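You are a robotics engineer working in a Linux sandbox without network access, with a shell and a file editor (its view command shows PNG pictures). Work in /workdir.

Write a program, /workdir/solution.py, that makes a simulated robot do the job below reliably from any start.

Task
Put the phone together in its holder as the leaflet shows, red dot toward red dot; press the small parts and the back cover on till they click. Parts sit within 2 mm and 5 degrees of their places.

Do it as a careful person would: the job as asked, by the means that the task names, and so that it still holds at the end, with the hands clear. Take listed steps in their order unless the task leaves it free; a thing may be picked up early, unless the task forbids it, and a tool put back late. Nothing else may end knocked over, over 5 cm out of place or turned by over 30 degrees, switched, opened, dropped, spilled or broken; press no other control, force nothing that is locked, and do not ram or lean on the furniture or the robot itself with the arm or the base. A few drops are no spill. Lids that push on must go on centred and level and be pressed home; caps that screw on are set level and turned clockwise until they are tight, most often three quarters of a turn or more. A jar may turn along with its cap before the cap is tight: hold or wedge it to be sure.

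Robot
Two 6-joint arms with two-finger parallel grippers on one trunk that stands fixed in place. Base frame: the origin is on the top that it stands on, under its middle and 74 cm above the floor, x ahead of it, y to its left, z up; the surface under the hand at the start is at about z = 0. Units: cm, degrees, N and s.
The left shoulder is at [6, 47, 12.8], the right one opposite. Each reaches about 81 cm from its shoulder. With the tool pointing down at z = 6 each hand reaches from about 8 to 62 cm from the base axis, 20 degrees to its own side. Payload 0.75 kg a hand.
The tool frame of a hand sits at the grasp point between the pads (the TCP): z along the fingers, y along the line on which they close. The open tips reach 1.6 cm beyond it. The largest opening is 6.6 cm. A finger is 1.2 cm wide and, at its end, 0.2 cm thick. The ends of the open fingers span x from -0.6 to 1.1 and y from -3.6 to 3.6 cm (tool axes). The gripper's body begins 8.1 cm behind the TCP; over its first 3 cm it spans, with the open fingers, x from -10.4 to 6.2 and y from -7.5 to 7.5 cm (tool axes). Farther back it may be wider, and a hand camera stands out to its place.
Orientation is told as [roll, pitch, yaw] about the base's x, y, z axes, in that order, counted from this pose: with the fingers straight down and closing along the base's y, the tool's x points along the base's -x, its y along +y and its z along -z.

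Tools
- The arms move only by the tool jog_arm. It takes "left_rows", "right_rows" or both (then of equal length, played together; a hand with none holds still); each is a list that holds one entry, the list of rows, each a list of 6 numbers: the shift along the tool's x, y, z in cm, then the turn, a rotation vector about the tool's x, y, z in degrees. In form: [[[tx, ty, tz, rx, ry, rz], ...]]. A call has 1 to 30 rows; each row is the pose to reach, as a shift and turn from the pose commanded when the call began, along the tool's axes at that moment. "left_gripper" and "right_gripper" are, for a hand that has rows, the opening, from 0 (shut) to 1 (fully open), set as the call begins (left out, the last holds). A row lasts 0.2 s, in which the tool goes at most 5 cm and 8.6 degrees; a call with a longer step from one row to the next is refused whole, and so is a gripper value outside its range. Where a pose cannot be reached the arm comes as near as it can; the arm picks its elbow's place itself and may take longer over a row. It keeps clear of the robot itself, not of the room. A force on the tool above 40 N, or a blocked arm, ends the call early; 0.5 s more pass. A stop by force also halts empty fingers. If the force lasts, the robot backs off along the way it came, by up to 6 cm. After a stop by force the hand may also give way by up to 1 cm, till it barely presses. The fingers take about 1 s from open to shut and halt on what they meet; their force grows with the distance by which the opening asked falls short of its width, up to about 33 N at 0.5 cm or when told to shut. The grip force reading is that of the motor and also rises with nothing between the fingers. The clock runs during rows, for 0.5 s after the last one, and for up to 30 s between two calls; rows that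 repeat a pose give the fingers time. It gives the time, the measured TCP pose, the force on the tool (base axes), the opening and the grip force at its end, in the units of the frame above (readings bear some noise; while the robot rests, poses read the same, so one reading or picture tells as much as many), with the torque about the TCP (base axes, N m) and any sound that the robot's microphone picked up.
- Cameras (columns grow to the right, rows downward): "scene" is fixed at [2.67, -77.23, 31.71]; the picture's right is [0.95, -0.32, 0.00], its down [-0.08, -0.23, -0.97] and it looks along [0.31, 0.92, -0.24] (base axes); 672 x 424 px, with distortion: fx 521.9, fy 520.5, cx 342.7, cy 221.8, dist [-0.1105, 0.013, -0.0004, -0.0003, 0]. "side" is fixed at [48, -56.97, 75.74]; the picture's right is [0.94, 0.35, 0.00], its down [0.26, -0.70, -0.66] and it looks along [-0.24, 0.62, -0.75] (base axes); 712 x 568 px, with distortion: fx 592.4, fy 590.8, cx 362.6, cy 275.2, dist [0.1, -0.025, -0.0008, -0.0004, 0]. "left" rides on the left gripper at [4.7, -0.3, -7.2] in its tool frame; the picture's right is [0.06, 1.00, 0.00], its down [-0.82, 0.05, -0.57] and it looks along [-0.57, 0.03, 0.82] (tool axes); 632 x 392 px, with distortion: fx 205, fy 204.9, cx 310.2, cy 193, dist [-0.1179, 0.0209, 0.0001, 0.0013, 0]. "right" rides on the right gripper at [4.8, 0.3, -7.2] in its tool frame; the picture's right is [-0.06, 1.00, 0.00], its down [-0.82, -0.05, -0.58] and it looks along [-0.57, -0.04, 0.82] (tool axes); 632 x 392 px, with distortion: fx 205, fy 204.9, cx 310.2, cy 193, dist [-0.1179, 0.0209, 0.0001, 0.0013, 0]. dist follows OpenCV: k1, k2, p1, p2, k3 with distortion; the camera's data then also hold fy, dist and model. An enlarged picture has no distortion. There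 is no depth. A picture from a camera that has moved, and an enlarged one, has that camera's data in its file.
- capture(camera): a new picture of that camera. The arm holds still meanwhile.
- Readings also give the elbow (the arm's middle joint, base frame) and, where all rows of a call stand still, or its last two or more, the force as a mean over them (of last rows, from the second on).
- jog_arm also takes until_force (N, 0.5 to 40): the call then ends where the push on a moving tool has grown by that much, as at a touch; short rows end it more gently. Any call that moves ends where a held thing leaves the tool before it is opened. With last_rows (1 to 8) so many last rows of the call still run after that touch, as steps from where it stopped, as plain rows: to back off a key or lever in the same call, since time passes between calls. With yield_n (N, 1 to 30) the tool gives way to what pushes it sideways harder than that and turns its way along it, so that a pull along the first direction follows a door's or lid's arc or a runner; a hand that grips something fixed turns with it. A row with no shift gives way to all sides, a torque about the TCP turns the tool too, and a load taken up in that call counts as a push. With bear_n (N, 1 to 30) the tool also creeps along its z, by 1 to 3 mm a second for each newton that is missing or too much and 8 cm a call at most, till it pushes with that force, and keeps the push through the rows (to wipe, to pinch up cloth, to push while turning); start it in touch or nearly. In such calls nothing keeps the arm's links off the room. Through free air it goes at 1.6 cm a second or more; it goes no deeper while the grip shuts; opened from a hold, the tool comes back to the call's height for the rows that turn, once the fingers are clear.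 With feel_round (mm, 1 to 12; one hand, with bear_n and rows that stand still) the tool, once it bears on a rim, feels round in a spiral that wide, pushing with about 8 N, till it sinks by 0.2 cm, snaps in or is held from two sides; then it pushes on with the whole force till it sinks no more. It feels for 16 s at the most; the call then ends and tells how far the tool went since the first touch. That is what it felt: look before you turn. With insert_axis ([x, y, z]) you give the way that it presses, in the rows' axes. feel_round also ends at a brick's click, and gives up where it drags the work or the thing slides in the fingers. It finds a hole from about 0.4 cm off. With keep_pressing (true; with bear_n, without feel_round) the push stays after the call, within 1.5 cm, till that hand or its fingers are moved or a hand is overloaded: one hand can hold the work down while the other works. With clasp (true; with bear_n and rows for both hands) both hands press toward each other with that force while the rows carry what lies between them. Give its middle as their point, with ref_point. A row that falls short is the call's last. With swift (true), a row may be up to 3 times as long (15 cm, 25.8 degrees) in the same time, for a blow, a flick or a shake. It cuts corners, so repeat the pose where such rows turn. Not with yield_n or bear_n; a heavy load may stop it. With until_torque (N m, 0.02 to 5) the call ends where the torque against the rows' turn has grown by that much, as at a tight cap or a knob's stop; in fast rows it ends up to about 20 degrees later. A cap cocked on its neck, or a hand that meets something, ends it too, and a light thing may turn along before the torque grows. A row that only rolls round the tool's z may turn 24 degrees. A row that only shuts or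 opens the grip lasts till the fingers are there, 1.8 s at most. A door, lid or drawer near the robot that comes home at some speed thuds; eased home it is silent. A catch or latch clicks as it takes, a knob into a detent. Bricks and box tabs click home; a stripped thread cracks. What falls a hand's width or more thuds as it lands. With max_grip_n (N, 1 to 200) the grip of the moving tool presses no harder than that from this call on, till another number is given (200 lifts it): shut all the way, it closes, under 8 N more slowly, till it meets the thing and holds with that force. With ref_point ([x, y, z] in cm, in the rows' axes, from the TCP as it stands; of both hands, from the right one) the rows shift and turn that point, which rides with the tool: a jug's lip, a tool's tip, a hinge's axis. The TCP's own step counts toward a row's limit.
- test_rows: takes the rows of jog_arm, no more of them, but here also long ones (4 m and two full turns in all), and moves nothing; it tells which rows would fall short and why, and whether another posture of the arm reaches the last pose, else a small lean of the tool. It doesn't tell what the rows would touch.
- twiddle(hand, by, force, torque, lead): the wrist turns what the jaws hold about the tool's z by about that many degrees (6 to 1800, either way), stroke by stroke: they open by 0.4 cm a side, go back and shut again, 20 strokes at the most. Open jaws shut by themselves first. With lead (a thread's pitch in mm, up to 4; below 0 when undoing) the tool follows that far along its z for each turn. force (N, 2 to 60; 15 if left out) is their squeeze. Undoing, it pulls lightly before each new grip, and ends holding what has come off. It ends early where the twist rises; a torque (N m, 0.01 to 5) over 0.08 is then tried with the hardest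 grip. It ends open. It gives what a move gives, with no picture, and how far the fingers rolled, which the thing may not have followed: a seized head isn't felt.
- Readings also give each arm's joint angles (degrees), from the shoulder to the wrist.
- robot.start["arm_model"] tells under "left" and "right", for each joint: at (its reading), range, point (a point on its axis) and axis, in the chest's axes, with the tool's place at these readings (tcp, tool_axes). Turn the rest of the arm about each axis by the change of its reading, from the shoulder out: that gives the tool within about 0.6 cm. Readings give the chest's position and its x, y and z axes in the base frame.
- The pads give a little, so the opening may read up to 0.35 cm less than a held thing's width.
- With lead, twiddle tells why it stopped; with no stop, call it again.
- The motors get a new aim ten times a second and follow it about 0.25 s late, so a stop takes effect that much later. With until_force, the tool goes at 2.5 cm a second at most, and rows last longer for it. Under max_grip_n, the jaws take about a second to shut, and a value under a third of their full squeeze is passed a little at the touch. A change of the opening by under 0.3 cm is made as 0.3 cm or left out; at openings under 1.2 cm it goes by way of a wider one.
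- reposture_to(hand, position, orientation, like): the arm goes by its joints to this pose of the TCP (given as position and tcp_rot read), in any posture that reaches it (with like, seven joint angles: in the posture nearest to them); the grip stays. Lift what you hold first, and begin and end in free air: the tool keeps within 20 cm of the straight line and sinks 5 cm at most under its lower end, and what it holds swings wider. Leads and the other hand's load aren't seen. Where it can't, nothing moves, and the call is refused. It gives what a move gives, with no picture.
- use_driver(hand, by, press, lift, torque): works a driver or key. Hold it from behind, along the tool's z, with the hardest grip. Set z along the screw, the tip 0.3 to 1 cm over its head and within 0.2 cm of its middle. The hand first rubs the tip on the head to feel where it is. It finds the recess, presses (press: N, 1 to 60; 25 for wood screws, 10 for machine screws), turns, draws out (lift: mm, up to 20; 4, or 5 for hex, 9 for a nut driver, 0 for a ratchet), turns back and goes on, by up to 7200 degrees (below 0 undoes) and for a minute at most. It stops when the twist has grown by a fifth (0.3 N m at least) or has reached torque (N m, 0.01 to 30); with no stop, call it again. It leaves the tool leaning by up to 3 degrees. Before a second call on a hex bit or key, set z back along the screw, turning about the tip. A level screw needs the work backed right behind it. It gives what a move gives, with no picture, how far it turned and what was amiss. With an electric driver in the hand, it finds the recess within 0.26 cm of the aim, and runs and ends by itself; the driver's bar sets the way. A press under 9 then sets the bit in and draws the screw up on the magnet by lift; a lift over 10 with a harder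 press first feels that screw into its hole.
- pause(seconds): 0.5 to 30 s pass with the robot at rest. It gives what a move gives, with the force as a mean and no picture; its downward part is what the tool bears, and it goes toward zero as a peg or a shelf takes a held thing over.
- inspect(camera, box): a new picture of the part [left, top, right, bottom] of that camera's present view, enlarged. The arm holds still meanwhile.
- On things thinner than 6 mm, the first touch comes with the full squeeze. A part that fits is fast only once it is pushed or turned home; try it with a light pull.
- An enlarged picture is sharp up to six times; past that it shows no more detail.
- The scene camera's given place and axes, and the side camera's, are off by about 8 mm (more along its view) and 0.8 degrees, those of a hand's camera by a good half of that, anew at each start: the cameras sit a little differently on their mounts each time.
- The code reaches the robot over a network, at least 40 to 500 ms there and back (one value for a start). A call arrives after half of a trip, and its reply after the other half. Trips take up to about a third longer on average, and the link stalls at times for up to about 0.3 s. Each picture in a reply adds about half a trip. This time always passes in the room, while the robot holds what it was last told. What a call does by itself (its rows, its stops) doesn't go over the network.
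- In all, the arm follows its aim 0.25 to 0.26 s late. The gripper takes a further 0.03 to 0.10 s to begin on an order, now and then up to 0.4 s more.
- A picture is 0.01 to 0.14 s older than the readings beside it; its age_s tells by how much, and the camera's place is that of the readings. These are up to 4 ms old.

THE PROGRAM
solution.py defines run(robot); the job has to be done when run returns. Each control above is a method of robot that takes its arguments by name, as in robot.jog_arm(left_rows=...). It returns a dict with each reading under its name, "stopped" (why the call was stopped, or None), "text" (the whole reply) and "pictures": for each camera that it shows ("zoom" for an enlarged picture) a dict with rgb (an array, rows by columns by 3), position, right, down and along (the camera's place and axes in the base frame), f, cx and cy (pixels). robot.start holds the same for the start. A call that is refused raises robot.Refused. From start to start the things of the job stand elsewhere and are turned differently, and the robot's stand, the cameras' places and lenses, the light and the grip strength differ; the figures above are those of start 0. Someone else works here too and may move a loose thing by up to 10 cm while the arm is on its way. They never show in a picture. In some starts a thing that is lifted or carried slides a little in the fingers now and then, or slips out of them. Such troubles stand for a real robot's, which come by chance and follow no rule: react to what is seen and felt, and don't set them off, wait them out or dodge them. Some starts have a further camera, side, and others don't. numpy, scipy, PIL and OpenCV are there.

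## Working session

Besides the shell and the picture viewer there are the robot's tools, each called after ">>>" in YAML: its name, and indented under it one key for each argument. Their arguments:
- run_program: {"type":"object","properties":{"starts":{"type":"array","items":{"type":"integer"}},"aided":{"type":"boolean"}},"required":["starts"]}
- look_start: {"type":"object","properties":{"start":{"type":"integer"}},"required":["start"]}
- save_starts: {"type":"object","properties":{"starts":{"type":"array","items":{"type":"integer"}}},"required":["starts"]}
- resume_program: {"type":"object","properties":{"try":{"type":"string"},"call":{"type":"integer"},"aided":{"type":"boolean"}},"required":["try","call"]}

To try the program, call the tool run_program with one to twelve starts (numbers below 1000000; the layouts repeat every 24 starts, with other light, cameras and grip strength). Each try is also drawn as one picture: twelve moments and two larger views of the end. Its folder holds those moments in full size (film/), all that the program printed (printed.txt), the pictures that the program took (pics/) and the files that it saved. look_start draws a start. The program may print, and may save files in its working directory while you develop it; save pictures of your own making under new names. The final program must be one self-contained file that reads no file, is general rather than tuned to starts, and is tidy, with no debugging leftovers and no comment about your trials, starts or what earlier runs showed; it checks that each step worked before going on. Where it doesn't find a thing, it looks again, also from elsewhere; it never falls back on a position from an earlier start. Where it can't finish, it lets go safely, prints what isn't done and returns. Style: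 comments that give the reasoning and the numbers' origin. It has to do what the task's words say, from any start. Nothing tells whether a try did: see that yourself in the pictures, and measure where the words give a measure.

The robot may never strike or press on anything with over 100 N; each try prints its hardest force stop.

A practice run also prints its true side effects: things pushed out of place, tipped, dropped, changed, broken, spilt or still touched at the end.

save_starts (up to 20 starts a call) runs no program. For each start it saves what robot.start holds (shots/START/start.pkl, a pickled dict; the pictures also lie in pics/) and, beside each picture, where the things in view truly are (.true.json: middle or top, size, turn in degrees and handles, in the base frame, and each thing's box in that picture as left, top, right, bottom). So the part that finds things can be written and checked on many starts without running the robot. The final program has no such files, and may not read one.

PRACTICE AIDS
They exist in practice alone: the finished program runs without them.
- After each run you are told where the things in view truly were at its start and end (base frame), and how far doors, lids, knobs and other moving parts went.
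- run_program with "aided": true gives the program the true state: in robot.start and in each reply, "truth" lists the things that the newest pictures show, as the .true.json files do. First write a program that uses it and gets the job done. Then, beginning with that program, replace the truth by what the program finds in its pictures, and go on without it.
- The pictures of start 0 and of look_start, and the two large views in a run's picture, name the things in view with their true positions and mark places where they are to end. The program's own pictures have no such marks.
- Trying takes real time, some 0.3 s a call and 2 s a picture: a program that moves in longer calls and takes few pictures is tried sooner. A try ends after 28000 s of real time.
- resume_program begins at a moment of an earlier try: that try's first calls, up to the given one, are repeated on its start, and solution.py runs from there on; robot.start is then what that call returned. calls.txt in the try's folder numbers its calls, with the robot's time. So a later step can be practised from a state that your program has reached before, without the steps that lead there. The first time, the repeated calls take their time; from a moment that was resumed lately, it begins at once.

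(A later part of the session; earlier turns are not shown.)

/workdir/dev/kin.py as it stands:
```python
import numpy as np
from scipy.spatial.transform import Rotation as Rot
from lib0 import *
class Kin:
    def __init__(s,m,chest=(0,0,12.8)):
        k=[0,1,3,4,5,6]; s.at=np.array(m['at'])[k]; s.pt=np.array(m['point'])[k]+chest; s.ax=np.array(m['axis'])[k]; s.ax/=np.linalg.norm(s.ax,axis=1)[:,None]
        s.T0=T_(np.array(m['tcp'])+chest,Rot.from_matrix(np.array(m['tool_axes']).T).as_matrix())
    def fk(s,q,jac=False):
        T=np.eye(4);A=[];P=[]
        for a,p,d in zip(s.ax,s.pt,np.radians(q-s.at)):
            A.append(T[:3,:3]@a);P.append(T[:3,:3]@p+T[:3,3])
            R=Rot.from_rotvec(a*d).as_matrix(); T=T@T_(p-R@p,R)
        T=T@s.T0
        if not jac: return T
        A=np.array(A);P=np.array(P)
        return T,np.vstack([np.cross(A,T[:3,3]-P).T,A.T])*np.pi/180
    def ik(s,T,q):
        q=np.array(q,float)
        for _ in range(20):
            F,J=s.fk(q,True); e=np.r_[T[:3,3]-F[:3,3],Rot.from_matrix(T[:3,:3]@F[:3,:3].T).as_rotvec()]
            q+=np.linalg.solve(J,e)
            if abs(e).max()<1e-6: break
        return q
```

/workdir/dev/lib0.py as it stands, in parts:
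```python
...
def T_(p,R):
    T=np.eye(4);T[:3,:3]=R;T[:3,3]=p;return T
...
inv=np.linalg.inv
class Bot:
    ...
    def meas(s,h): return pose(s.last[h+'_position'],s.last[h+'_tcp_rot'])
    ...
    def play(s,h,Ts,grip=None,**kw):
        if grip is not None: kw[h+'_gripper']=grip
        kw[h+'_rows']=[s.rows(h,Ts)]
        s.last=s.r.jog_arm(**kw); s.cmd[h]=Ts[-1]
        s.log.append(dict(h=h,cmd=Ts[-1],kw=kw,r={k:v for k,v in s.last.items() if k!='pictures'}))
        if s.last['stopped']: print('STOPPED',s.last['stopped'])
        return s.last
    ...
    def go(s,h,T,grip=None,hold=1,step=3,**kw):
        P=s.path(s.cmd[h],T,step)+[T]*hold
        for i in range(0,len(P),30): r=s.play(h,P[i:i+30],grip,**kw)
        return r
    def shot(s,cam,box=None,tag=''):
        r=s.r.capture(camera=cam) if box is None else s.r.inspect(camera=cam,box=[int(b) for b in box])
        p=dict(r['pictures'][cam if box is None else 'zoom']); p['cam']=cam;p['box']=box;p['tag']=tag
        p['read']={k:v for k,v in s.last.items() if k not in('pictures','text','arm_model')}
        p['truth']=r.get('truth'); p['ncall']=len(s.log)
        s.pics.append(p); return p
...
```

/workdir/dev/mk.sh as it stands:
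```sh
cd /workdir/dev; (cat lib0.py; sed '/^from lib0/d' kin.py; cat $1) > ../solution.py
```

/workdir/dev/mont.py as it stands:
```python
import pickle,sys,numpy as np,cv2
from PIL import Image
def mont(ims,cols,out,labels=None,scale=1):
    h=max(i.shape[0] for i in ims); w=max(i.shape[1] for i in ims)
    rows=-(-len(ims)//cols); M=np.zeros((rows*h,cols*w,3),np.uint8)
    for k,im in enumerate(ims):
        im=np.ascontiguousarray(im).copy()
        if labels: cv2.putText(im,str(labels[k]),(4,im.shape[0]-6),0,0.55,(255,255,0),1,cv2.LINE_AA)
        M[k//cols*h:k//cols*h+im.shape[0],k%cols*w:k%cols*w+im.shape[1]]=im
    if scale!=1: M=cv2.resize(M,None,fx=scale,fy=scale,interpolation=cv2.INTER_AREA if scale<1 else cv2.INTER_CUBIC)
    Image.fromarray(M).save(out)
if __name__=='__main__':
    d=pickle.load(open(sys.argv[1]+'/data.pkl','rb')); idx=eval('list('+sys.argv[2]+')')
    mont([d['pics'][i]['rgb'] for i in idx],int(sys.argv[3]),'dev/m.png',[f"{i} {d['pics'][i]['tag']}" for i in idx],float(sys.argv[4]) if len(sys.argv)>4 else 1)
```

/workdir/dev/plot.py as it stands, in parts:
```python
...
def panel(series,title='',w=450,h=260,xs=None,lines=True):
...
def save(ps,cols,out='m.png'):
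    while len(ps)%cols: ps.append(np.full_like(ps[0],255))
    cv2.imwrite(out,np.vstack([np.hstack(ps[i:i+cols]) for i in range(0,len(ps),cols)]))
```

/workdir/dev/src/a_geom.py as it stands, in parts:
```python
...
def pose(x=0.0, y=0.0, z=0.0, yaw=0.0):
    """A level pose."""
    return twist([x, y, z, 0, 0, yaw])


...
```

View /workdir/dev/m.png

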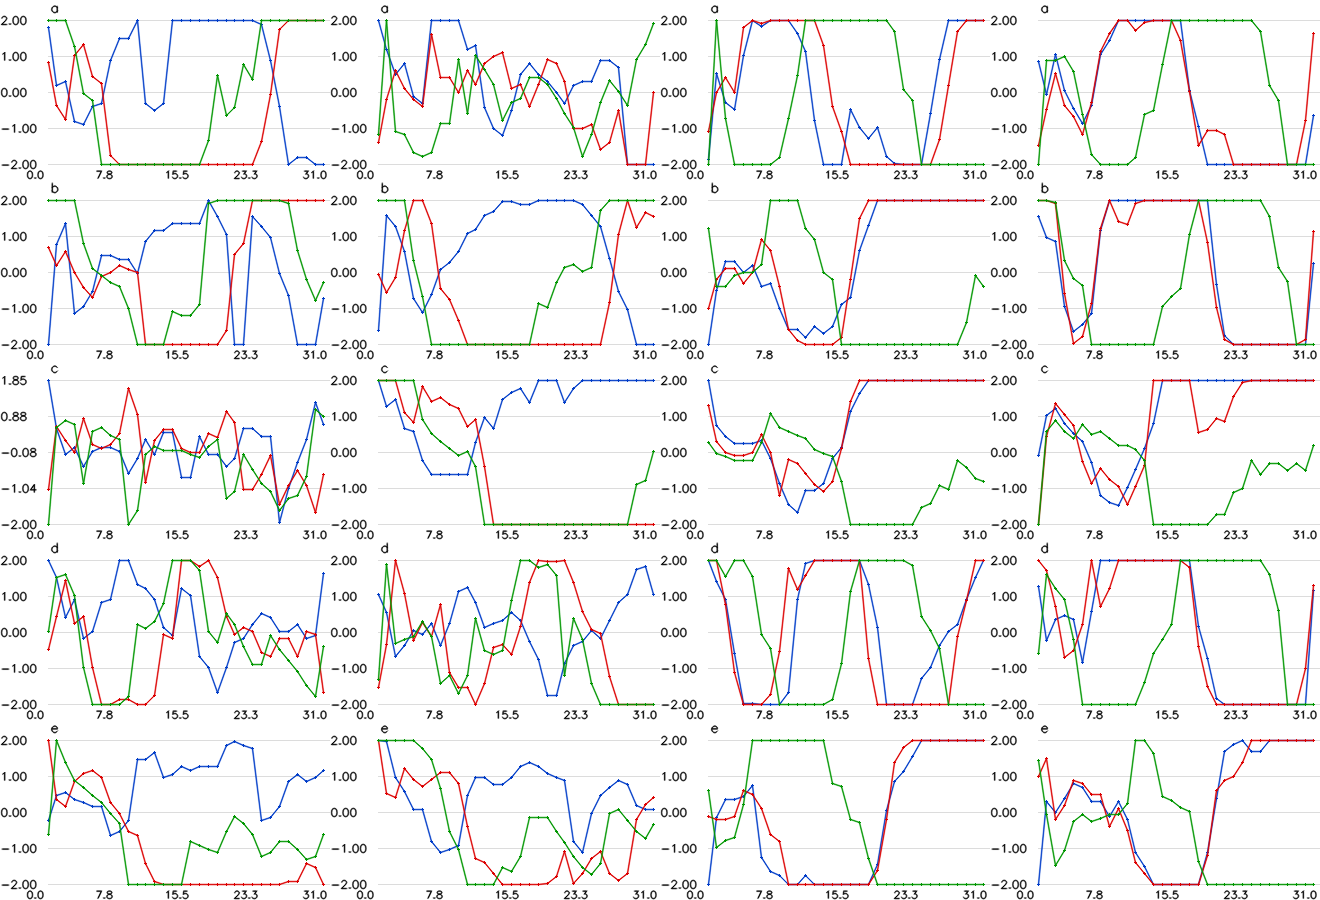

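```bash
cd /workdir/dev; cat > e17.py <<'E'
def run(robot):
    b=Bot(robot); rec=[]; rng=np.random.default_rng(1); raw=[]
    A=np.array([.025,.02,.045])
    CFG={'a':dict(xm=.6,k=.8,wb=.1,big=.22,g=.3,T=30),'b':dict(xm=.75,k=.8,wb=.05,big=.3,g=.3,T=15),'c':dict(xm=.6,k=.6,wb=.15,big=.15,g=.15,T=15),
         'd':dict(xm=.5,k=1.,wb=.0,big=.22,g=.4,T=30)}
    for h,sg in(('left',1),('right',-1)):
        K=Kin(robot.start['arm_model'][h])
        J=lambda:np.array(b.last[h+'_joint angles'])[[0,1,3,4,5,6]]
        qm=lambda:K.ik(b.meas(h),J())
        o='right' if h=='left' else 'left'
        b.go(o,pose([30,-40*sg,22],[0,0,0]))
        P0=np.array([28,3,11]) if h=='left' else np.array([25,-25,11]); P=list(P0+[0,0,3.])
        b.last=robot.reposture_to(hand=h,position=P,orientation=[0,0,0]); b.cmd[h]=pose(P,[0,0,0])
        for rep in range(6):
          for name,c in CFG.items():
            g=P0+rng.normal(size=3)*1.5; G=pose(g,[0,0,0]); qg=K.ik(G,J()); Jg=K.fk(qg,True)[1]
            B6=np.array([.33,-Jg[2,1]*.6+.3,.55,.15,.15,.2])
            sj=np.array([0,1.1*Jg[2,1],-.47,0,-.05,0]); b.go(h,K.fk(qg+sj),step=1,hold=0); E=[]; I=np.zeros(6); t0=b.last['time_s']
            for i in range(16):
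                p=np.array(b.last[h+'_position']); e=g-p; q=qm(); d=qg-q
                E.append(np.r_[e*10,b.last[h+'_tcp_rot'],b.last['time_s']-t0])
                if abs(e).max()>c['big'] or abs(d).max()>.9:
                    b.go(h,K.fk(qg+sj+.85*B6*np.tanh(d/.2)),step=.4,hold=0); continue
                # big joints: z first, then tilt
                db=d[:3].copy(); db[:3]=np.sign(db)*np.maximum(abs(db)-.1,0)*[1,0,0]; 
                db[2]=np.sign(d[2])*max(abs(d[2])-.2,0); left=e[2]-Jg[2,2]*db[2]; db[1:]+=left/(Jg[2,1]+.7*Jg[2,2])*np.array([1,.7])
                xm=c['xm']*B6[:3]; t=np.clip(np.max(abs(db[1:])/(A*xm)[1:]),1,c['T']/5+.6); xb=np.clip(db/(A*t),-xm,xm); ex=xb*A*t
                dw=np.linalg.solve(Jg[:2,3:5],e[:2]-Jg[:2,:3]@ex); dw=np.r_[dw,d[5]-d[0]+ex[0]]
                I[3:]+=c['g']*np.clip(dw,-.2,.2)
                x=np.r_[xb,c['k']*dw+c['wb']*np.tanh(dw/.05)]+I
                b.play(h,[K.fk(q+sj+x)]*int(np.clip((t-.6)*5,1,30)))
            rec.append((h,name,np.array(E)))
    pickle.dump(rec,open('rec.pkl','wb'))
E
sh mk.sh e17.py; cat > a20.py <<'E'
import pickle,numpy as np,glob,sys,plot
np.set_printoptions(precision=2,suppress=True,linewidth=200)
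R=sum([pickle.load(open(f,'rb')) for f in glob.glob(f'../runs/{sys.argv[1]}*/rec.pkl')],[])
names=list(dict.fromkeys(r[1] for r in R)); ps=[]
for n in names:
    E=np.array([r[2] for r in R if r[1]==n]); lat=np.linalg.norm(E[:,:,:2],axis=2); ok=(lat<.3)&(abs(E[:,:,2])<.3)
    first=np.where(ok.any(1),ok.argmax(1),99)
    print(n,'first',np.sort(first),'late rms',np.sqrt((E[:,8:,:6]**2).mean((0,1))),'Plat',(lat[:,8:]<.3).mean().round(2),'Pz',(abs(E[:,8:,2])<.3).mean().round(2),'t',E[:,-1,6].mean().round())
    ps+=[plot.panel(list(np.clip(E[k,:,:3],-2,2).T),n,w=250,h=170) for k in(0,1,2,6,7,8)]
plot.save(ps,6)
E
```

```text
(no output)
```

>>> run_program:
  starts: [0]

```text
start 0: the program ran to its end; ended at 2412 s after 820 calls; force stops 0; side effects: none; picture: runs/023_start0/film.png
truly, at the start (base frame, cm): phone frame middle [28.1, 29.3, 1.8], turned -79.0 degrees; main board middle [36.6, 37.7, 1.5], turned -79.0 degrees; charging board middle [33.8, -10.2, 1.6], turned -84.0 degrees; phone battery middle [25.6, -30.5, 1.6], turned -84.0 degrees; large camera middle [38.1, 30.3, 1.6], turned -79.0 degrees; small camera middle [39.1, 24.8, 1.6], turned -79.0 degrees; loudspeaker middle [32.0, -15.8, 1.6], turned -84.0 degrees; vibration motor middle [36.8, -15.3, 1.6], turned -84.0 degrees; board shield middle [37.8, -25.9, 1.4], turned -84.0 degrees; connector strip middle [33.0, -26.3, 1.3], turned -84.0 degrees; back cover middle [24.2, -16.8, 1.5], turned -84.0 degrees; blue parts board middle [30.3, -21.4, 0.7], turned -84.0 degrees; blue parts board middle [33.2, 30.4, 0.7], turned -79.0 degrees; leaflet middle [62.0, 4.0, 13.3], turned -87.0 degrees
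truly, at the end (base frame, cm): phone frame middle [28.1, 29.3, 1.8], turned -79.0 degrees; main board middle [36.6, 37.7, 1.5], turned -79.0 degrees; charging board middle [33.8, -10.2, 1.6], turned -84.0 degrees; phone battery middle [25.6, -30.5, 1.6], turned -84.0 degrees; large camera middle [38.1, 30.3, 1.6], turned -79.0 degrees; small camera middle [39.1, 24.8, 1.6], turned -79.0 degrees; loudspeaker middle [32.0, -15.8, 1.6], turned -84.0 degrees; vibration motor middle [36.8, -15.3, 1.6], turned -84.0 degrees; board shield middle [37.8, -25.9, 1.4], turned -84.0 degrees; connector strip middle [33.0, -26.3, 1.3], turned -84.0 degrees; back cover middle [24.2, -16.8, 1.5], turned -84.0 degrees; blue parts board middle [30.3, -21.4, 0.7], turned -84.0 degrees; blue parts board middle [33.2, 30.4, 0.7], turned -79.0 degrees; leaflet middle [62.0, 4.0, 13.3], turned -87.0 degrees
```

```bash
cd /workdir/dev; python3 a20.py 023
```

```text
a first [ 2  4  4  4  4  5  5  5  8 13 14 99] late rms [0.43 0.52 0.82 0.26 0.18 0.12] Plat 0.2 Pz 0.58 t 53.0
b first [ 4  4  6  7  7  7  9 10 11 13 99 99] late rms [0.36 0.53 0.85 0.21 0.26 0.15] Plat 0.33 Pz 0.5 t 40.0
c first [ 4  4  5  6  7  8 10 12 13 14 14 99] late rms [0.47 0.58 0.87 0.19 0.17 0.15] Plat 0.22 Pz 0.66 t 32.0
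d first [ 4  6  7  8  8  8 12 99 99 99 99 99] late rms [0.48 0.51 1.04 0.22 0.21 0.12] Plat 0.25 Pz 0.54 t 57.0
```

View /workdir/dev/m.png

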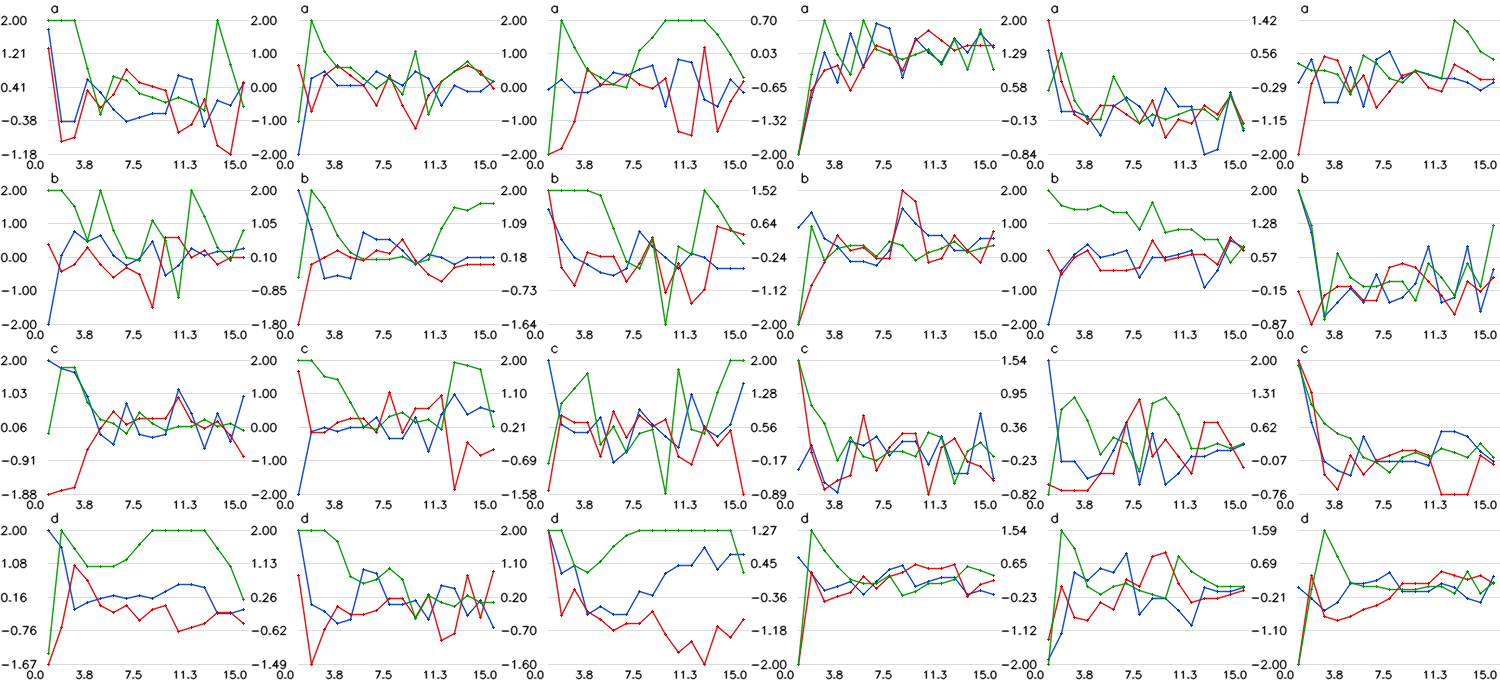

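```bash
cd /workdir/dev; cat > e18.py <<'E'
def run(robot):
    b=Bot(robot)
    for h,sg in(('left',1),('right',-1)):
        P=[28,42*sg,26]; b.last=robot.reposture_to(hand=h,position=P,orientation=[0,0,0]); b.cmd[h]=pose(P,[0,0,0])
    for h,sg in(('left',1),('right',-1)):
        for P in([26,24,32],[14,24,32],[22,3,28]):
            b.go(h,pose([P[0],P[1]*sg,P[2]],[0,0,0])); b.shot(h,[0,0,632,392],'survey')
        b.go(h,pose([28,42*sg,26],[0,0,0]))
        for o in(1,.6,.3,0,1):
            b.go(h,b.cmd[h],grip=o,hold=3); b.shot(h,[160,90,460,276],f'open {o}')
            if o==1: b.shot(h,[205,95,415,225],f'open {o}')
    b.save()
E
sh mk.sh e18.py
```

```text
(no output)
```

>>> run_program:
  starts: [0,5,10,15]

```text
start 0: the program ran to its end; ended at 50 s after 40 calls; force stops 0; side effects: none; picture: runs/024_start0/film.png
truly, at the start (base frame, cm): phone frame middle [28.1, 29.3, 1.8], turned -79.0 degrees; main board middle [36.6, 37.7, 1.5], turned -79.0 degrees; charging board middle [33.8, -10.2, 1.6], turned -84.0 degrees; phone battery middle [25.6, -30.5, 1.6], turned -84.0 degrees; large camera middle [38.1, 30.3, 1.6], turned -79.0 degrees; small camera middle [39.1, 24.8, 1.6], turned -79.0 degrees; loudspeaker middle [32.0, -15.8, 1.6], turned -84.0 degrees; vibration motor middle [36.8, -15.3, 1.6], turned -84.0 degrees; board shield middle [37.8, -25.9, 1.4], turned -84.0 degrees; connector strip middle [33.0, -26.3, 1.3], turned -84.0 degrees; back cover middle [24.2, -16.8, 1.5], turned -84.0 degrees; blue parts board middle [30.3, -21.4, 0.7], turned -84.0 degrees; blue parts board middle [33.2, 30.4, 0.7], turned -79.0 degrees; leaflet middle [62.0, 4.0, 13.3], turned -87.0 degrees
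truly, at the end (base frame, cm): phone frame middle [28.1, 29.3, 1.8], turned -79.0 degrees; main board middle [36.6, 37.7, 1.5], turned -79.0 degrees; charging board middle [33.8, -10.2, 1.6], turned -84.0 degrees; phone battery middle [25.6, -30.5, 1.6], turned -84.0 degrees; large camera middle [38.1, 30.3, 1.6], turned -79.0 degrees; small camera middle [39.1, 24.8, 1.6], turned -79.0 degrees; loudspeaker middle [32.0, -15.8, 1.6], turned -84.0 degrees; vibration motor middle [36.8, -15.3, 1.6], turned -84.0 degrees; board shield middle [37.8, -25.9, 1.4], turned -84.0 degrees; connector strip middle [33.0, -26.3, 1.3], turned -84.0 degrees; back cover middle [24.2, -16.8, 1.5], turned -84.0 degrees; blue parts board middle [33.2, 30.4, 0.7], turned -79.0 degrees; blue parts board middle [30.3, -21.4, 0.7], turned -84.0 degrees

start 5: the program ran to its end; ended at 56 s after 40 calls; force stops 0; side effects: none; picture: runs/024_start5/film.png
truly, at the start (base frame, cm): phone frame middle [22.7, 25.7, 1.8], turned -90.0 degrees; main board middle [32.6, 32.3, 1.5], turned -90.0 degrees; charging board middle [24.7, -13.7, 1.6], turned -108.0 degrees; phone battery middle [8.9, -28.9, 1.6], turned -108.0 degrees; large camera middle [32.7, 24.7, 1.6], turned -90.0 degrees; small camera middle [32.7, 19.1, 1.6], turned -90.0 degrees; loudspeaker middle [20.7, -18.0, 1.6], turned -108.0 degrees; vibration motor middle [25.3, -19.5, 1.6], turned -108.0 degrees; board shield middle [22.0, -29.6, 1.4], turned -108.0 degrees; connector strip middle [17.4, -28.1, 1.3], turned -108.0 degrees; back cover middle [13.3, -15.8, 1.5], turned -108.0 degrees; blue parts board middle [27.9, 25.7, 0.7], turned -90.0 degrees; leaflet middle [52.9, -9.7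, 13.3], turned -83.0 degrees; blue parts board middle [16.9, -22.5, 0.7], turned -108.0 degrees
truly, at the end (base frame, cm): phone frame middle [22.7, 25.7, 1.8], turned -90.0 degrees; main board middle [32.6, 32.3, 1.5], turned -90.0 degrees; charging board middle [24.7, -13.7, 1.6], turned -108.0 degrees; phone battery middle [8.9, -28.9, 1.6], turned -108.0 degrees; large camera middle [32.7, 24.7, 1.6], turned -90.0 degrees; small camera middle [32.7, 19.1, 1.6], turned -90.0 degrees; loudspeaker middle [20.7, -18.0, 1.6], turned -108.0 degrees; vibration motor middle [25.3, -19.5, 1.6], turned -108.0 degrees; board shield middle [22.0, -29.6, 1.4], turned -108.0 degrees; connector strip middle [17.4, -28.1, 1.3], turned -108.0 degrees; back cover middle [13.3, -15.8, 1.5], turned -108.0 degrees; blue parts board middle [27.9, 25.7, 0.7], turned -90.0 degrees; blue parts board middle [16.9, -22.5, 0.7], turned -108.0 degrees; leaflet middle [52.9, -9.7, 13.3], turned -83.0 degrees

start 10: the program ran to its end; ended at 44 s after 40 calls; force stops 0; side effects: none; picture: runs/024_start10/film.png
truly, at the start (base frame, cm): phone frame middle [20.4, 29.7, 1.8], turned -72.0 degrees; main board middle [27.8, 39.1, 1.5], turned -72.0 degrees; charging board middle [22.3, -11.3, 1.6], turned -91.0 degrees; phone battery middle [11.7, -30.5, 1.6], turned -91.0 degrees; large camera middle [30.2, 31.9, 1.6], turned -72.0 degrees; small camera middle [32.0, 26.5, 1.6], turned -72.0 degrees; loudspeaker middle [19.8, -16.6, 1.6], turned -91.0 degrees; vibration motor middle [24.6, -16.7, 1.6], turned -91.0 degrees; board shield middle [24.3, -27.3, 1.4], turned -91.0 degrees; connector strip middle [19.5, -27.2, 1.3], turned -91.0 degrees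; back cover middle [12.0, -16.7, 1.5], turned -91.0 degrees; leaflet middle [44.4, -5.1, 13.3], turned -92.0 degrees; blue parts board middle [17.4, -22.0, 0.7], turned -91.0 degrees; blue parts board middle [25.3, 31.3, 0.7], turned -72.0 degrees
truly, at the end (base frame, cm): phone frame middle [20.4, 29.7, 1.8], turned -72.0 degrees; main board middle [27.8, 39.1, 1.5], turned -72.0 degrees; charging board middle [22.3, -11.3, 1.6], turned -91.0 degrees; phone battery middle [11.7, -30.5, 1.6], turned -91.0 degrees; large camera middle [30.2, 31.9, 1.6], turned -72.0 degrees; small camera middle [32.0, 26.5, 1.6], turned -72.0 degrees; loudspeaker middle [19.8, -16.6, 1.6], turned -91.0 degrees; vibration motor middle [24.6, -16.7, 1.6], turned -91.0 degrees; board shield middle [24.3, -27.3, 1.4], turned -91.0 degrees; connector strip middle [19.5, -27.2, 1.3], turned -91.0 degrees; back cover middle [12.0, -16.7, 1.5], turned -91.0 degrees; blue parts board middle [25.3, 31.3, 0.7], turned -72.0 degrees; blue parts board middle [17.4, -22.0, 0.7], turned -91.0 degrees; leaflet middle [44.4, -5.1, 13.3], turned -92.0 degrees

start 15: the program ran to its end; ended at 44 s after 40 calls; force stops 0; side effects: none; picture: runs/024_start15/film.png
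truly, at the start (base frame, cm): phone frame middle [29.0, 20.9, 1.8], turned -84.0 degrees; main board middle [38.2, 28.5, 1.5], turned -84.0 degrees; charging board middle [32.4, -16.9, 1.6], turned -74.0 degrees; phone battery middle [28.1, -38.4, 1.6], turned -74.0 degrees; large camera middle [39.0, 20.9, 1.6], turned -84.0 degrees; small camera middle [39.6, 15.3, 1.6], turned -84.0 degrees; loudspeaker middle [31.6, -22.7, 1.6], turned -74.0 degrees; vibration motor middle [36.2, -21.4, 1.6], turned -74.0 degrees; board shield middle [39.2, -31.5, 1.4], turned -74.0 degrees; connector strip middle [34.6, -32.9, 1.3], turned -74.0 degrees; back cover middle [24.2, -25.2, 1.5], turned -74.0 degrees; blue parts board middle [34.1, 21.4, 0.7], turned -84.0 degrees; blue parts board middle [31.0, -28.6, 0.7], turned -74.0 degrees; leaflet middle [60.9, 5.2, 13.3], turned -86.0 degrees
truly, at the end (base frame, cm): phone frame middle [29.0, 20.9, 1.8], turned -84.0 degrees; main board middle [38.2, 28.5, 1.5], turned -84.0 degrees; charging board middle [32.4, -16.9, 1.6], turned -74.0 degrees; phone battery middle [28.1, -38.4, 1.6], turned -74.0 degrees; large camera middle [39.0, 20.9, 1.6], turned -84.0 degrees; small camera middle [39.6, 15.3, 1.6], turned -84.0 degrees; loudspeaker middle [31.6, -22.7, 1.6], turned -74.0 degrees; vibration motor middle [36.2, -21.4, 1.6], turned -74.0 degrees; board shield middle [39.2, -31.5, 1.4], turned -74.0 degrees; connector strip middle [34.6, -32.9, 1.3], turned -74.0 degrees; back cover middle [24.2, -25.2, 1.5], turned -74.0 degrees; blue parts board middle [31.0, -28.6, 0.7], turned -74.0 degrees; blue parts board middle [34.1, 21.4, 0.7], turned -84.0 degrees
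```

```bash
cd /workdir/dev; python3 - <<'E'
import pickle
from mont import mont
ims=[]
for s,idx in((0,[0,1,2,3]),(5,[10,11,12,15]),(10,[0,1,12,7]),(15,[10,11,2,6])):
    d=pickle.load(open(f'../runs/024_start{s}/data.pkl','rb')); ims+=[d['pics'][i]['rgb'] for i in idx]
p=d['pics'][0]; print(p['f'],p['cx'],p['cy'],[ (round(p['f']),round(p['cx']),round(p['cy'])) for p in d['pics'][3:5]])
mont(ims,4,'m.png',None,.65)
E
```

```text
172.3 313.3 192.1 [(389, 318, 217), (580, 318, 295)]
```

View /workdir/dev/m.png

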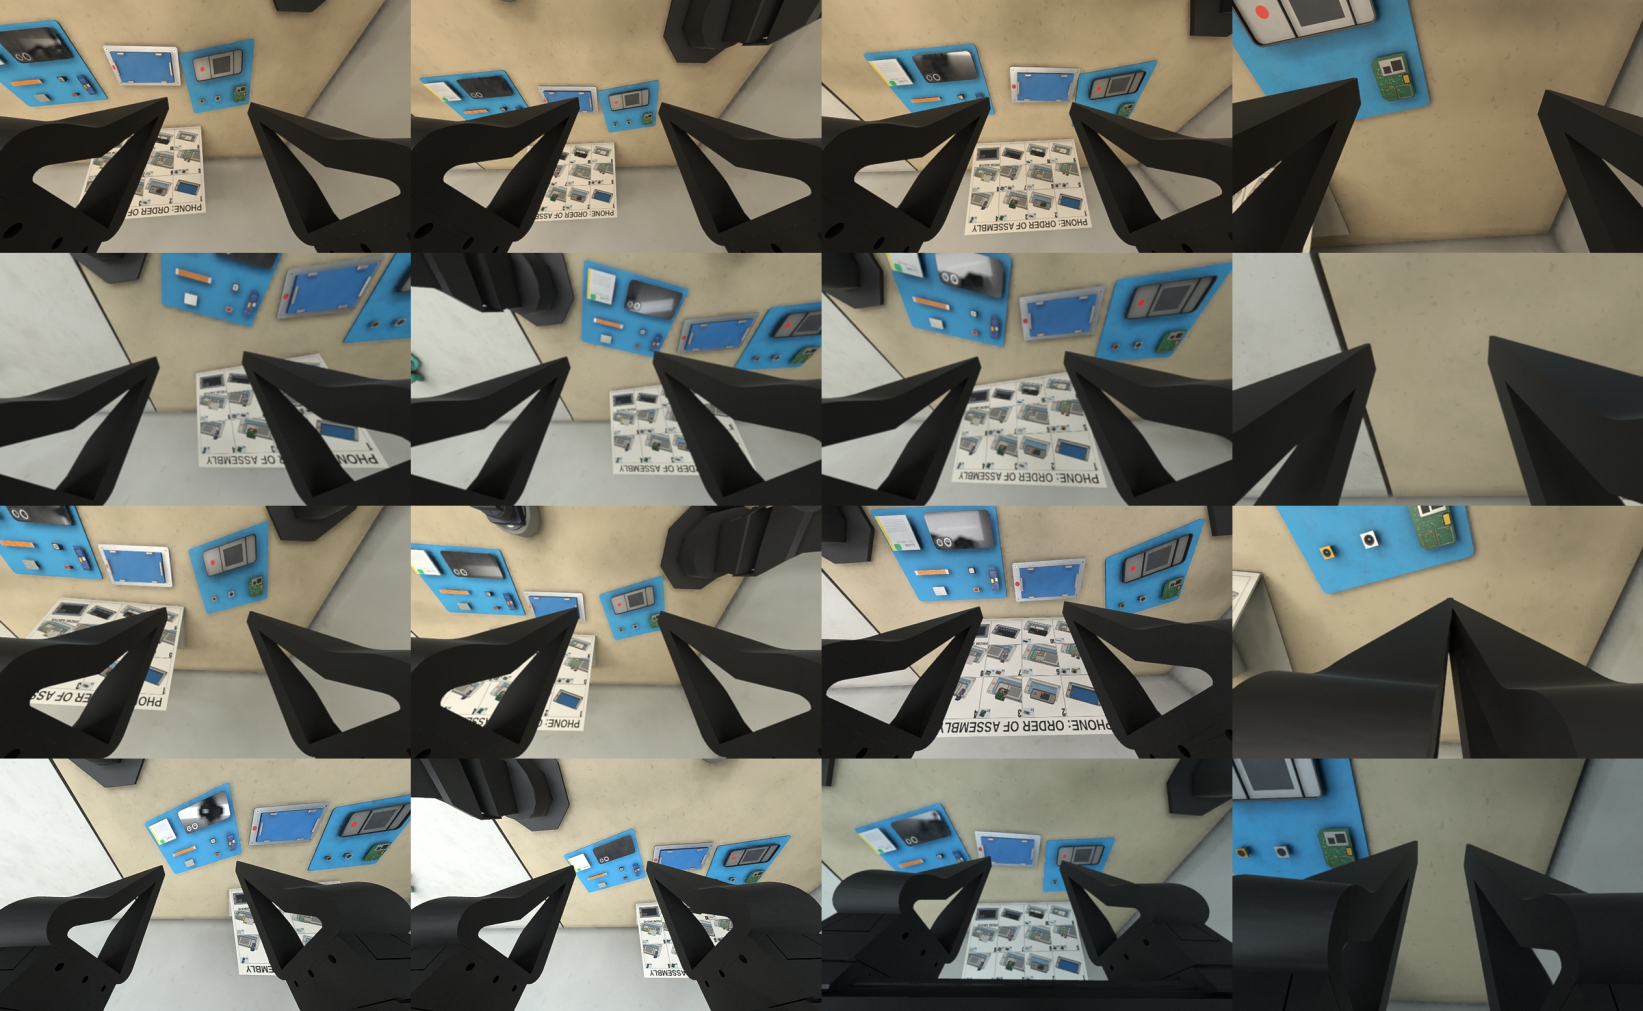

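```bash
cd /workdir/dev; python3 - <<'E'
import pickle,numpy as np
from lib0 import *
np.set_printoptions(precision=2,suppress=True,linewidth=200)
for s in range(24):
    S=pickle.load(open(f'../shots/{s}/start.pkl','rb')); o=f'{s:2d}'
    for h in('left','right'):
        p=S['pictures'][h]; T=pose(S[h+'_position'],S[h+'_tcp_rot']); C=T_(p['position'],np.array([p['right'],p['down'],p['along']]).T); M=inv(T)@C
        o+=f" | {M[:3,3]} {M[:3,2]} f{p['f']:.0f} {p['rgb'].shape[1]} br{p['rgb'][:120].mean():.0f} z{S[h+'_position'][2]:.0f}"
    print(o,S['chest position'])
E
```

```text
 0 | [ 4.61 -0.35 -7.22] [-0.57  0.03  0.82] f205 632 br129 z21 | [ 4.88  0.2  -7.21] [-0.58 -0.04  0.82] f205 632 br132 z22 [0.03, -0.01, 12.79]
 1 | [ 4.61 -0.17 -7.2 ] [-0.57  0.04  0.82] f205 632 br113 z21 | [ 4.72  0.12 -7.25] [-0.57 -0.03  0.82] f205 632 br123 z31 [0.0, -0.0, 12.8]
 2 | [ 4.71 -0.45 -7.2 ] [-0.58  0.03  0.82] f205 632 br113 z21 | [ 4.89  0.29 -7.21] [-0.58 -0.04  0.82] f205 632 br157 z22 [0.01, -0.0, 12.81]
 3 | [ 4.64 -0.35 -6.94] [-0.57  0.03  0.82] f205 632 br148 z21 | [ 4.76  0.37 -7.24] [-0.57 -0.04  0.82] f205 632 br184 z25 [0.0, -0.0, 12.8]
 4 | [ 4.66 -0.42 -7.19] [-0.57  0.03  0.82] f205 632 br159 z27 | [ 4.9   0.25 -7.23] [-0.57 -0.04  0.82] f205 632 br152 z22 [0.02, -0.01, 12.8]
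 5 | [ 4.9  -0.24 -7.2 ] [-0.57  0.04  0.82] f205 632 br110 z21 | [ 4.64  0.36 -7.23] [-0.57 -0.03  0.82] f205 632 br130 z24 [-0.0, 0.0, 12.78]
 6 | [ 4.67 -0.45 -7.2 ] [-0.57  0.03  0.82] f205 632 br105 z26 | [ 4.9   0.28 -7.27] [-0.57 -0.04  0.82] f205 632 br137 z26 [0.01, -0.0, 12.8]
 7 | [ 4.57 -0.28 -7.18] [-0.57  0.03  0.82] f205 632 br102 z21 | [ 4.8   0.12 -7.22] [-0.57 -0.03  0.82] f205 632 br137 z25 [0.0, -0.01, 12.8]
 8 | [ 4.63 -0.3  -7.17] [-0.57  0.04  0.82] f205 632 br128 z21 | [ 4.8   0.19 -7.22] [-0.57 -0.03  0.82] f205 632 br143 z25 [0.0, 0.01, 12.78]
 9 | [ 4.84 -0.17 -7.21] [-0.57  0.03  0.82] f205 632 br128 z21 | [ 4.68  0.31 -7.24] [-0.57 -0.04  0.82] f205 632 br143 z30 [-0.01, 0.0, 12.8]
10 | [ 4.64 -0.35 -7.18] [-0.57  0.03  0.82] f205 632 br151 z24 | [ 4.85  0.19 -7.21] [-0.57 -0.04  0.82] f205 632 br171 z22 [-0.02, 0.0, 12.8]
11 | [ 4.72 -0.14 -7.18] [-0.57  0.03  0.82] f205 632 br128 z21 | [ 4.64  0.18 -7.22] [-0.57 -0.03  0.82] f205 632 br163 z22 [0.01, -0.01, 12.83]
12 | [ 4.79 -0.46 -7.19] [-0.57  0.03  0.82] f205 632 br134 z22 | [ 4.9   0.39 -7.22] [-0.57 -0.04  0.82] f205 632 br144 z21 [-0.01, -0.01, 12.82]
13 | [ 4.85 -0.18 -7.21] [-0.57  0.04  0.82] f205 632 br126 z21 | [ 4.61  0.32 -7.21] [-0.58 -0.03  0.82] f205 632 br149 z26 [0.01, 0.0, 12.8]
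14 | [ 4.65 -0.2  -7.2 ] [-0.57  0.04  0.82] f205 632 br97 z21 | [ 4.73  0.2  -7.18] [-0.57 -0.03  0.82] f205 632 br141 z29 [0.01, -0.01, 12.81]
15 | [ 4.91 -0.31 -7.18] [-0.57  0.03  0.82] f205 632 br122 z21 | [ 4.7   0.41 -7.22] [-0.57 -0.04  0.82] f205 632 br180 z26 [0.01, -0.02, 12.78]
16 | [ 4.67 -0.42 -7.18] [-0.57  0.03  0.82] f205 632 br133 z26 | [ 4.88  0.25 -7.23] [-0.57 -0.03  0.82] f205 632 br151 z21 [-0.01, -0.02, 12.79]
17 | [ 4.89 -0.38 -7.2 ] [-0.58  0.03  0.82] f205 632 br164 z24 | [ 4.75  0.4  -7.22] [-0.58 -0.04  0.82] f205 632 br199 z25 [-0.01, -0.01, 12.81]
18 | [ 4.78 -0.44 -7.2 ] [-0.57  0.03  0.82] f205 632 br147 z22 | [ 4.83  0.34 -7.21] [-0.57 -0.04  0.82] f205 632 br151 z21 [-0.0, -0.01, 12.79]
19 | [ 4.65 -0.18 -7.21] [-0.57  0.03  0.82] f205 632 br130 z21 | [ 4.68  0.18 -7.23] [-0.57 -0.04  0.82] f205 632 br142 z29 [0.01, 0.02, 12.8]
20 | [ 4.6  -0.19 -7.19] [-0.57  0.03  0.82] f205 632 br132 z21 | [ 4.73  0.1  -7.24] [-0.58 -0.03  0.82] f205 632 br142 z25 [-0.0, -0.0, 12.8]
21 | [ 4.59 -0.19 -7.19] [-0.58  0.03  0.82] f205 632 br119 z21 | [ 4.75  0.14 -7.23] [-0.58 -0.04  0.82] f205 632 br148 z31 [0.01, -0.01, 12.8]
22 | [ 4.91 -0.39 -7.17] [-0.58  0.04  0.82] f205 632 br131 z28 | [ 4.79  0.45 -7.26] [-0.57 -0.03  0.82] f205 632 br136 z22 [-0.01, 0.0, 12.8]
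23 | [ 4.87 -0.21 -7.21] [-0.57  0.03  0.82] f205 632 br139 z21 | [ 4.65  0.32 -7.22] [-0.57 -0.04  0.82] f205 632 br156 z22 [0.01, -0.02, 12.82]
```

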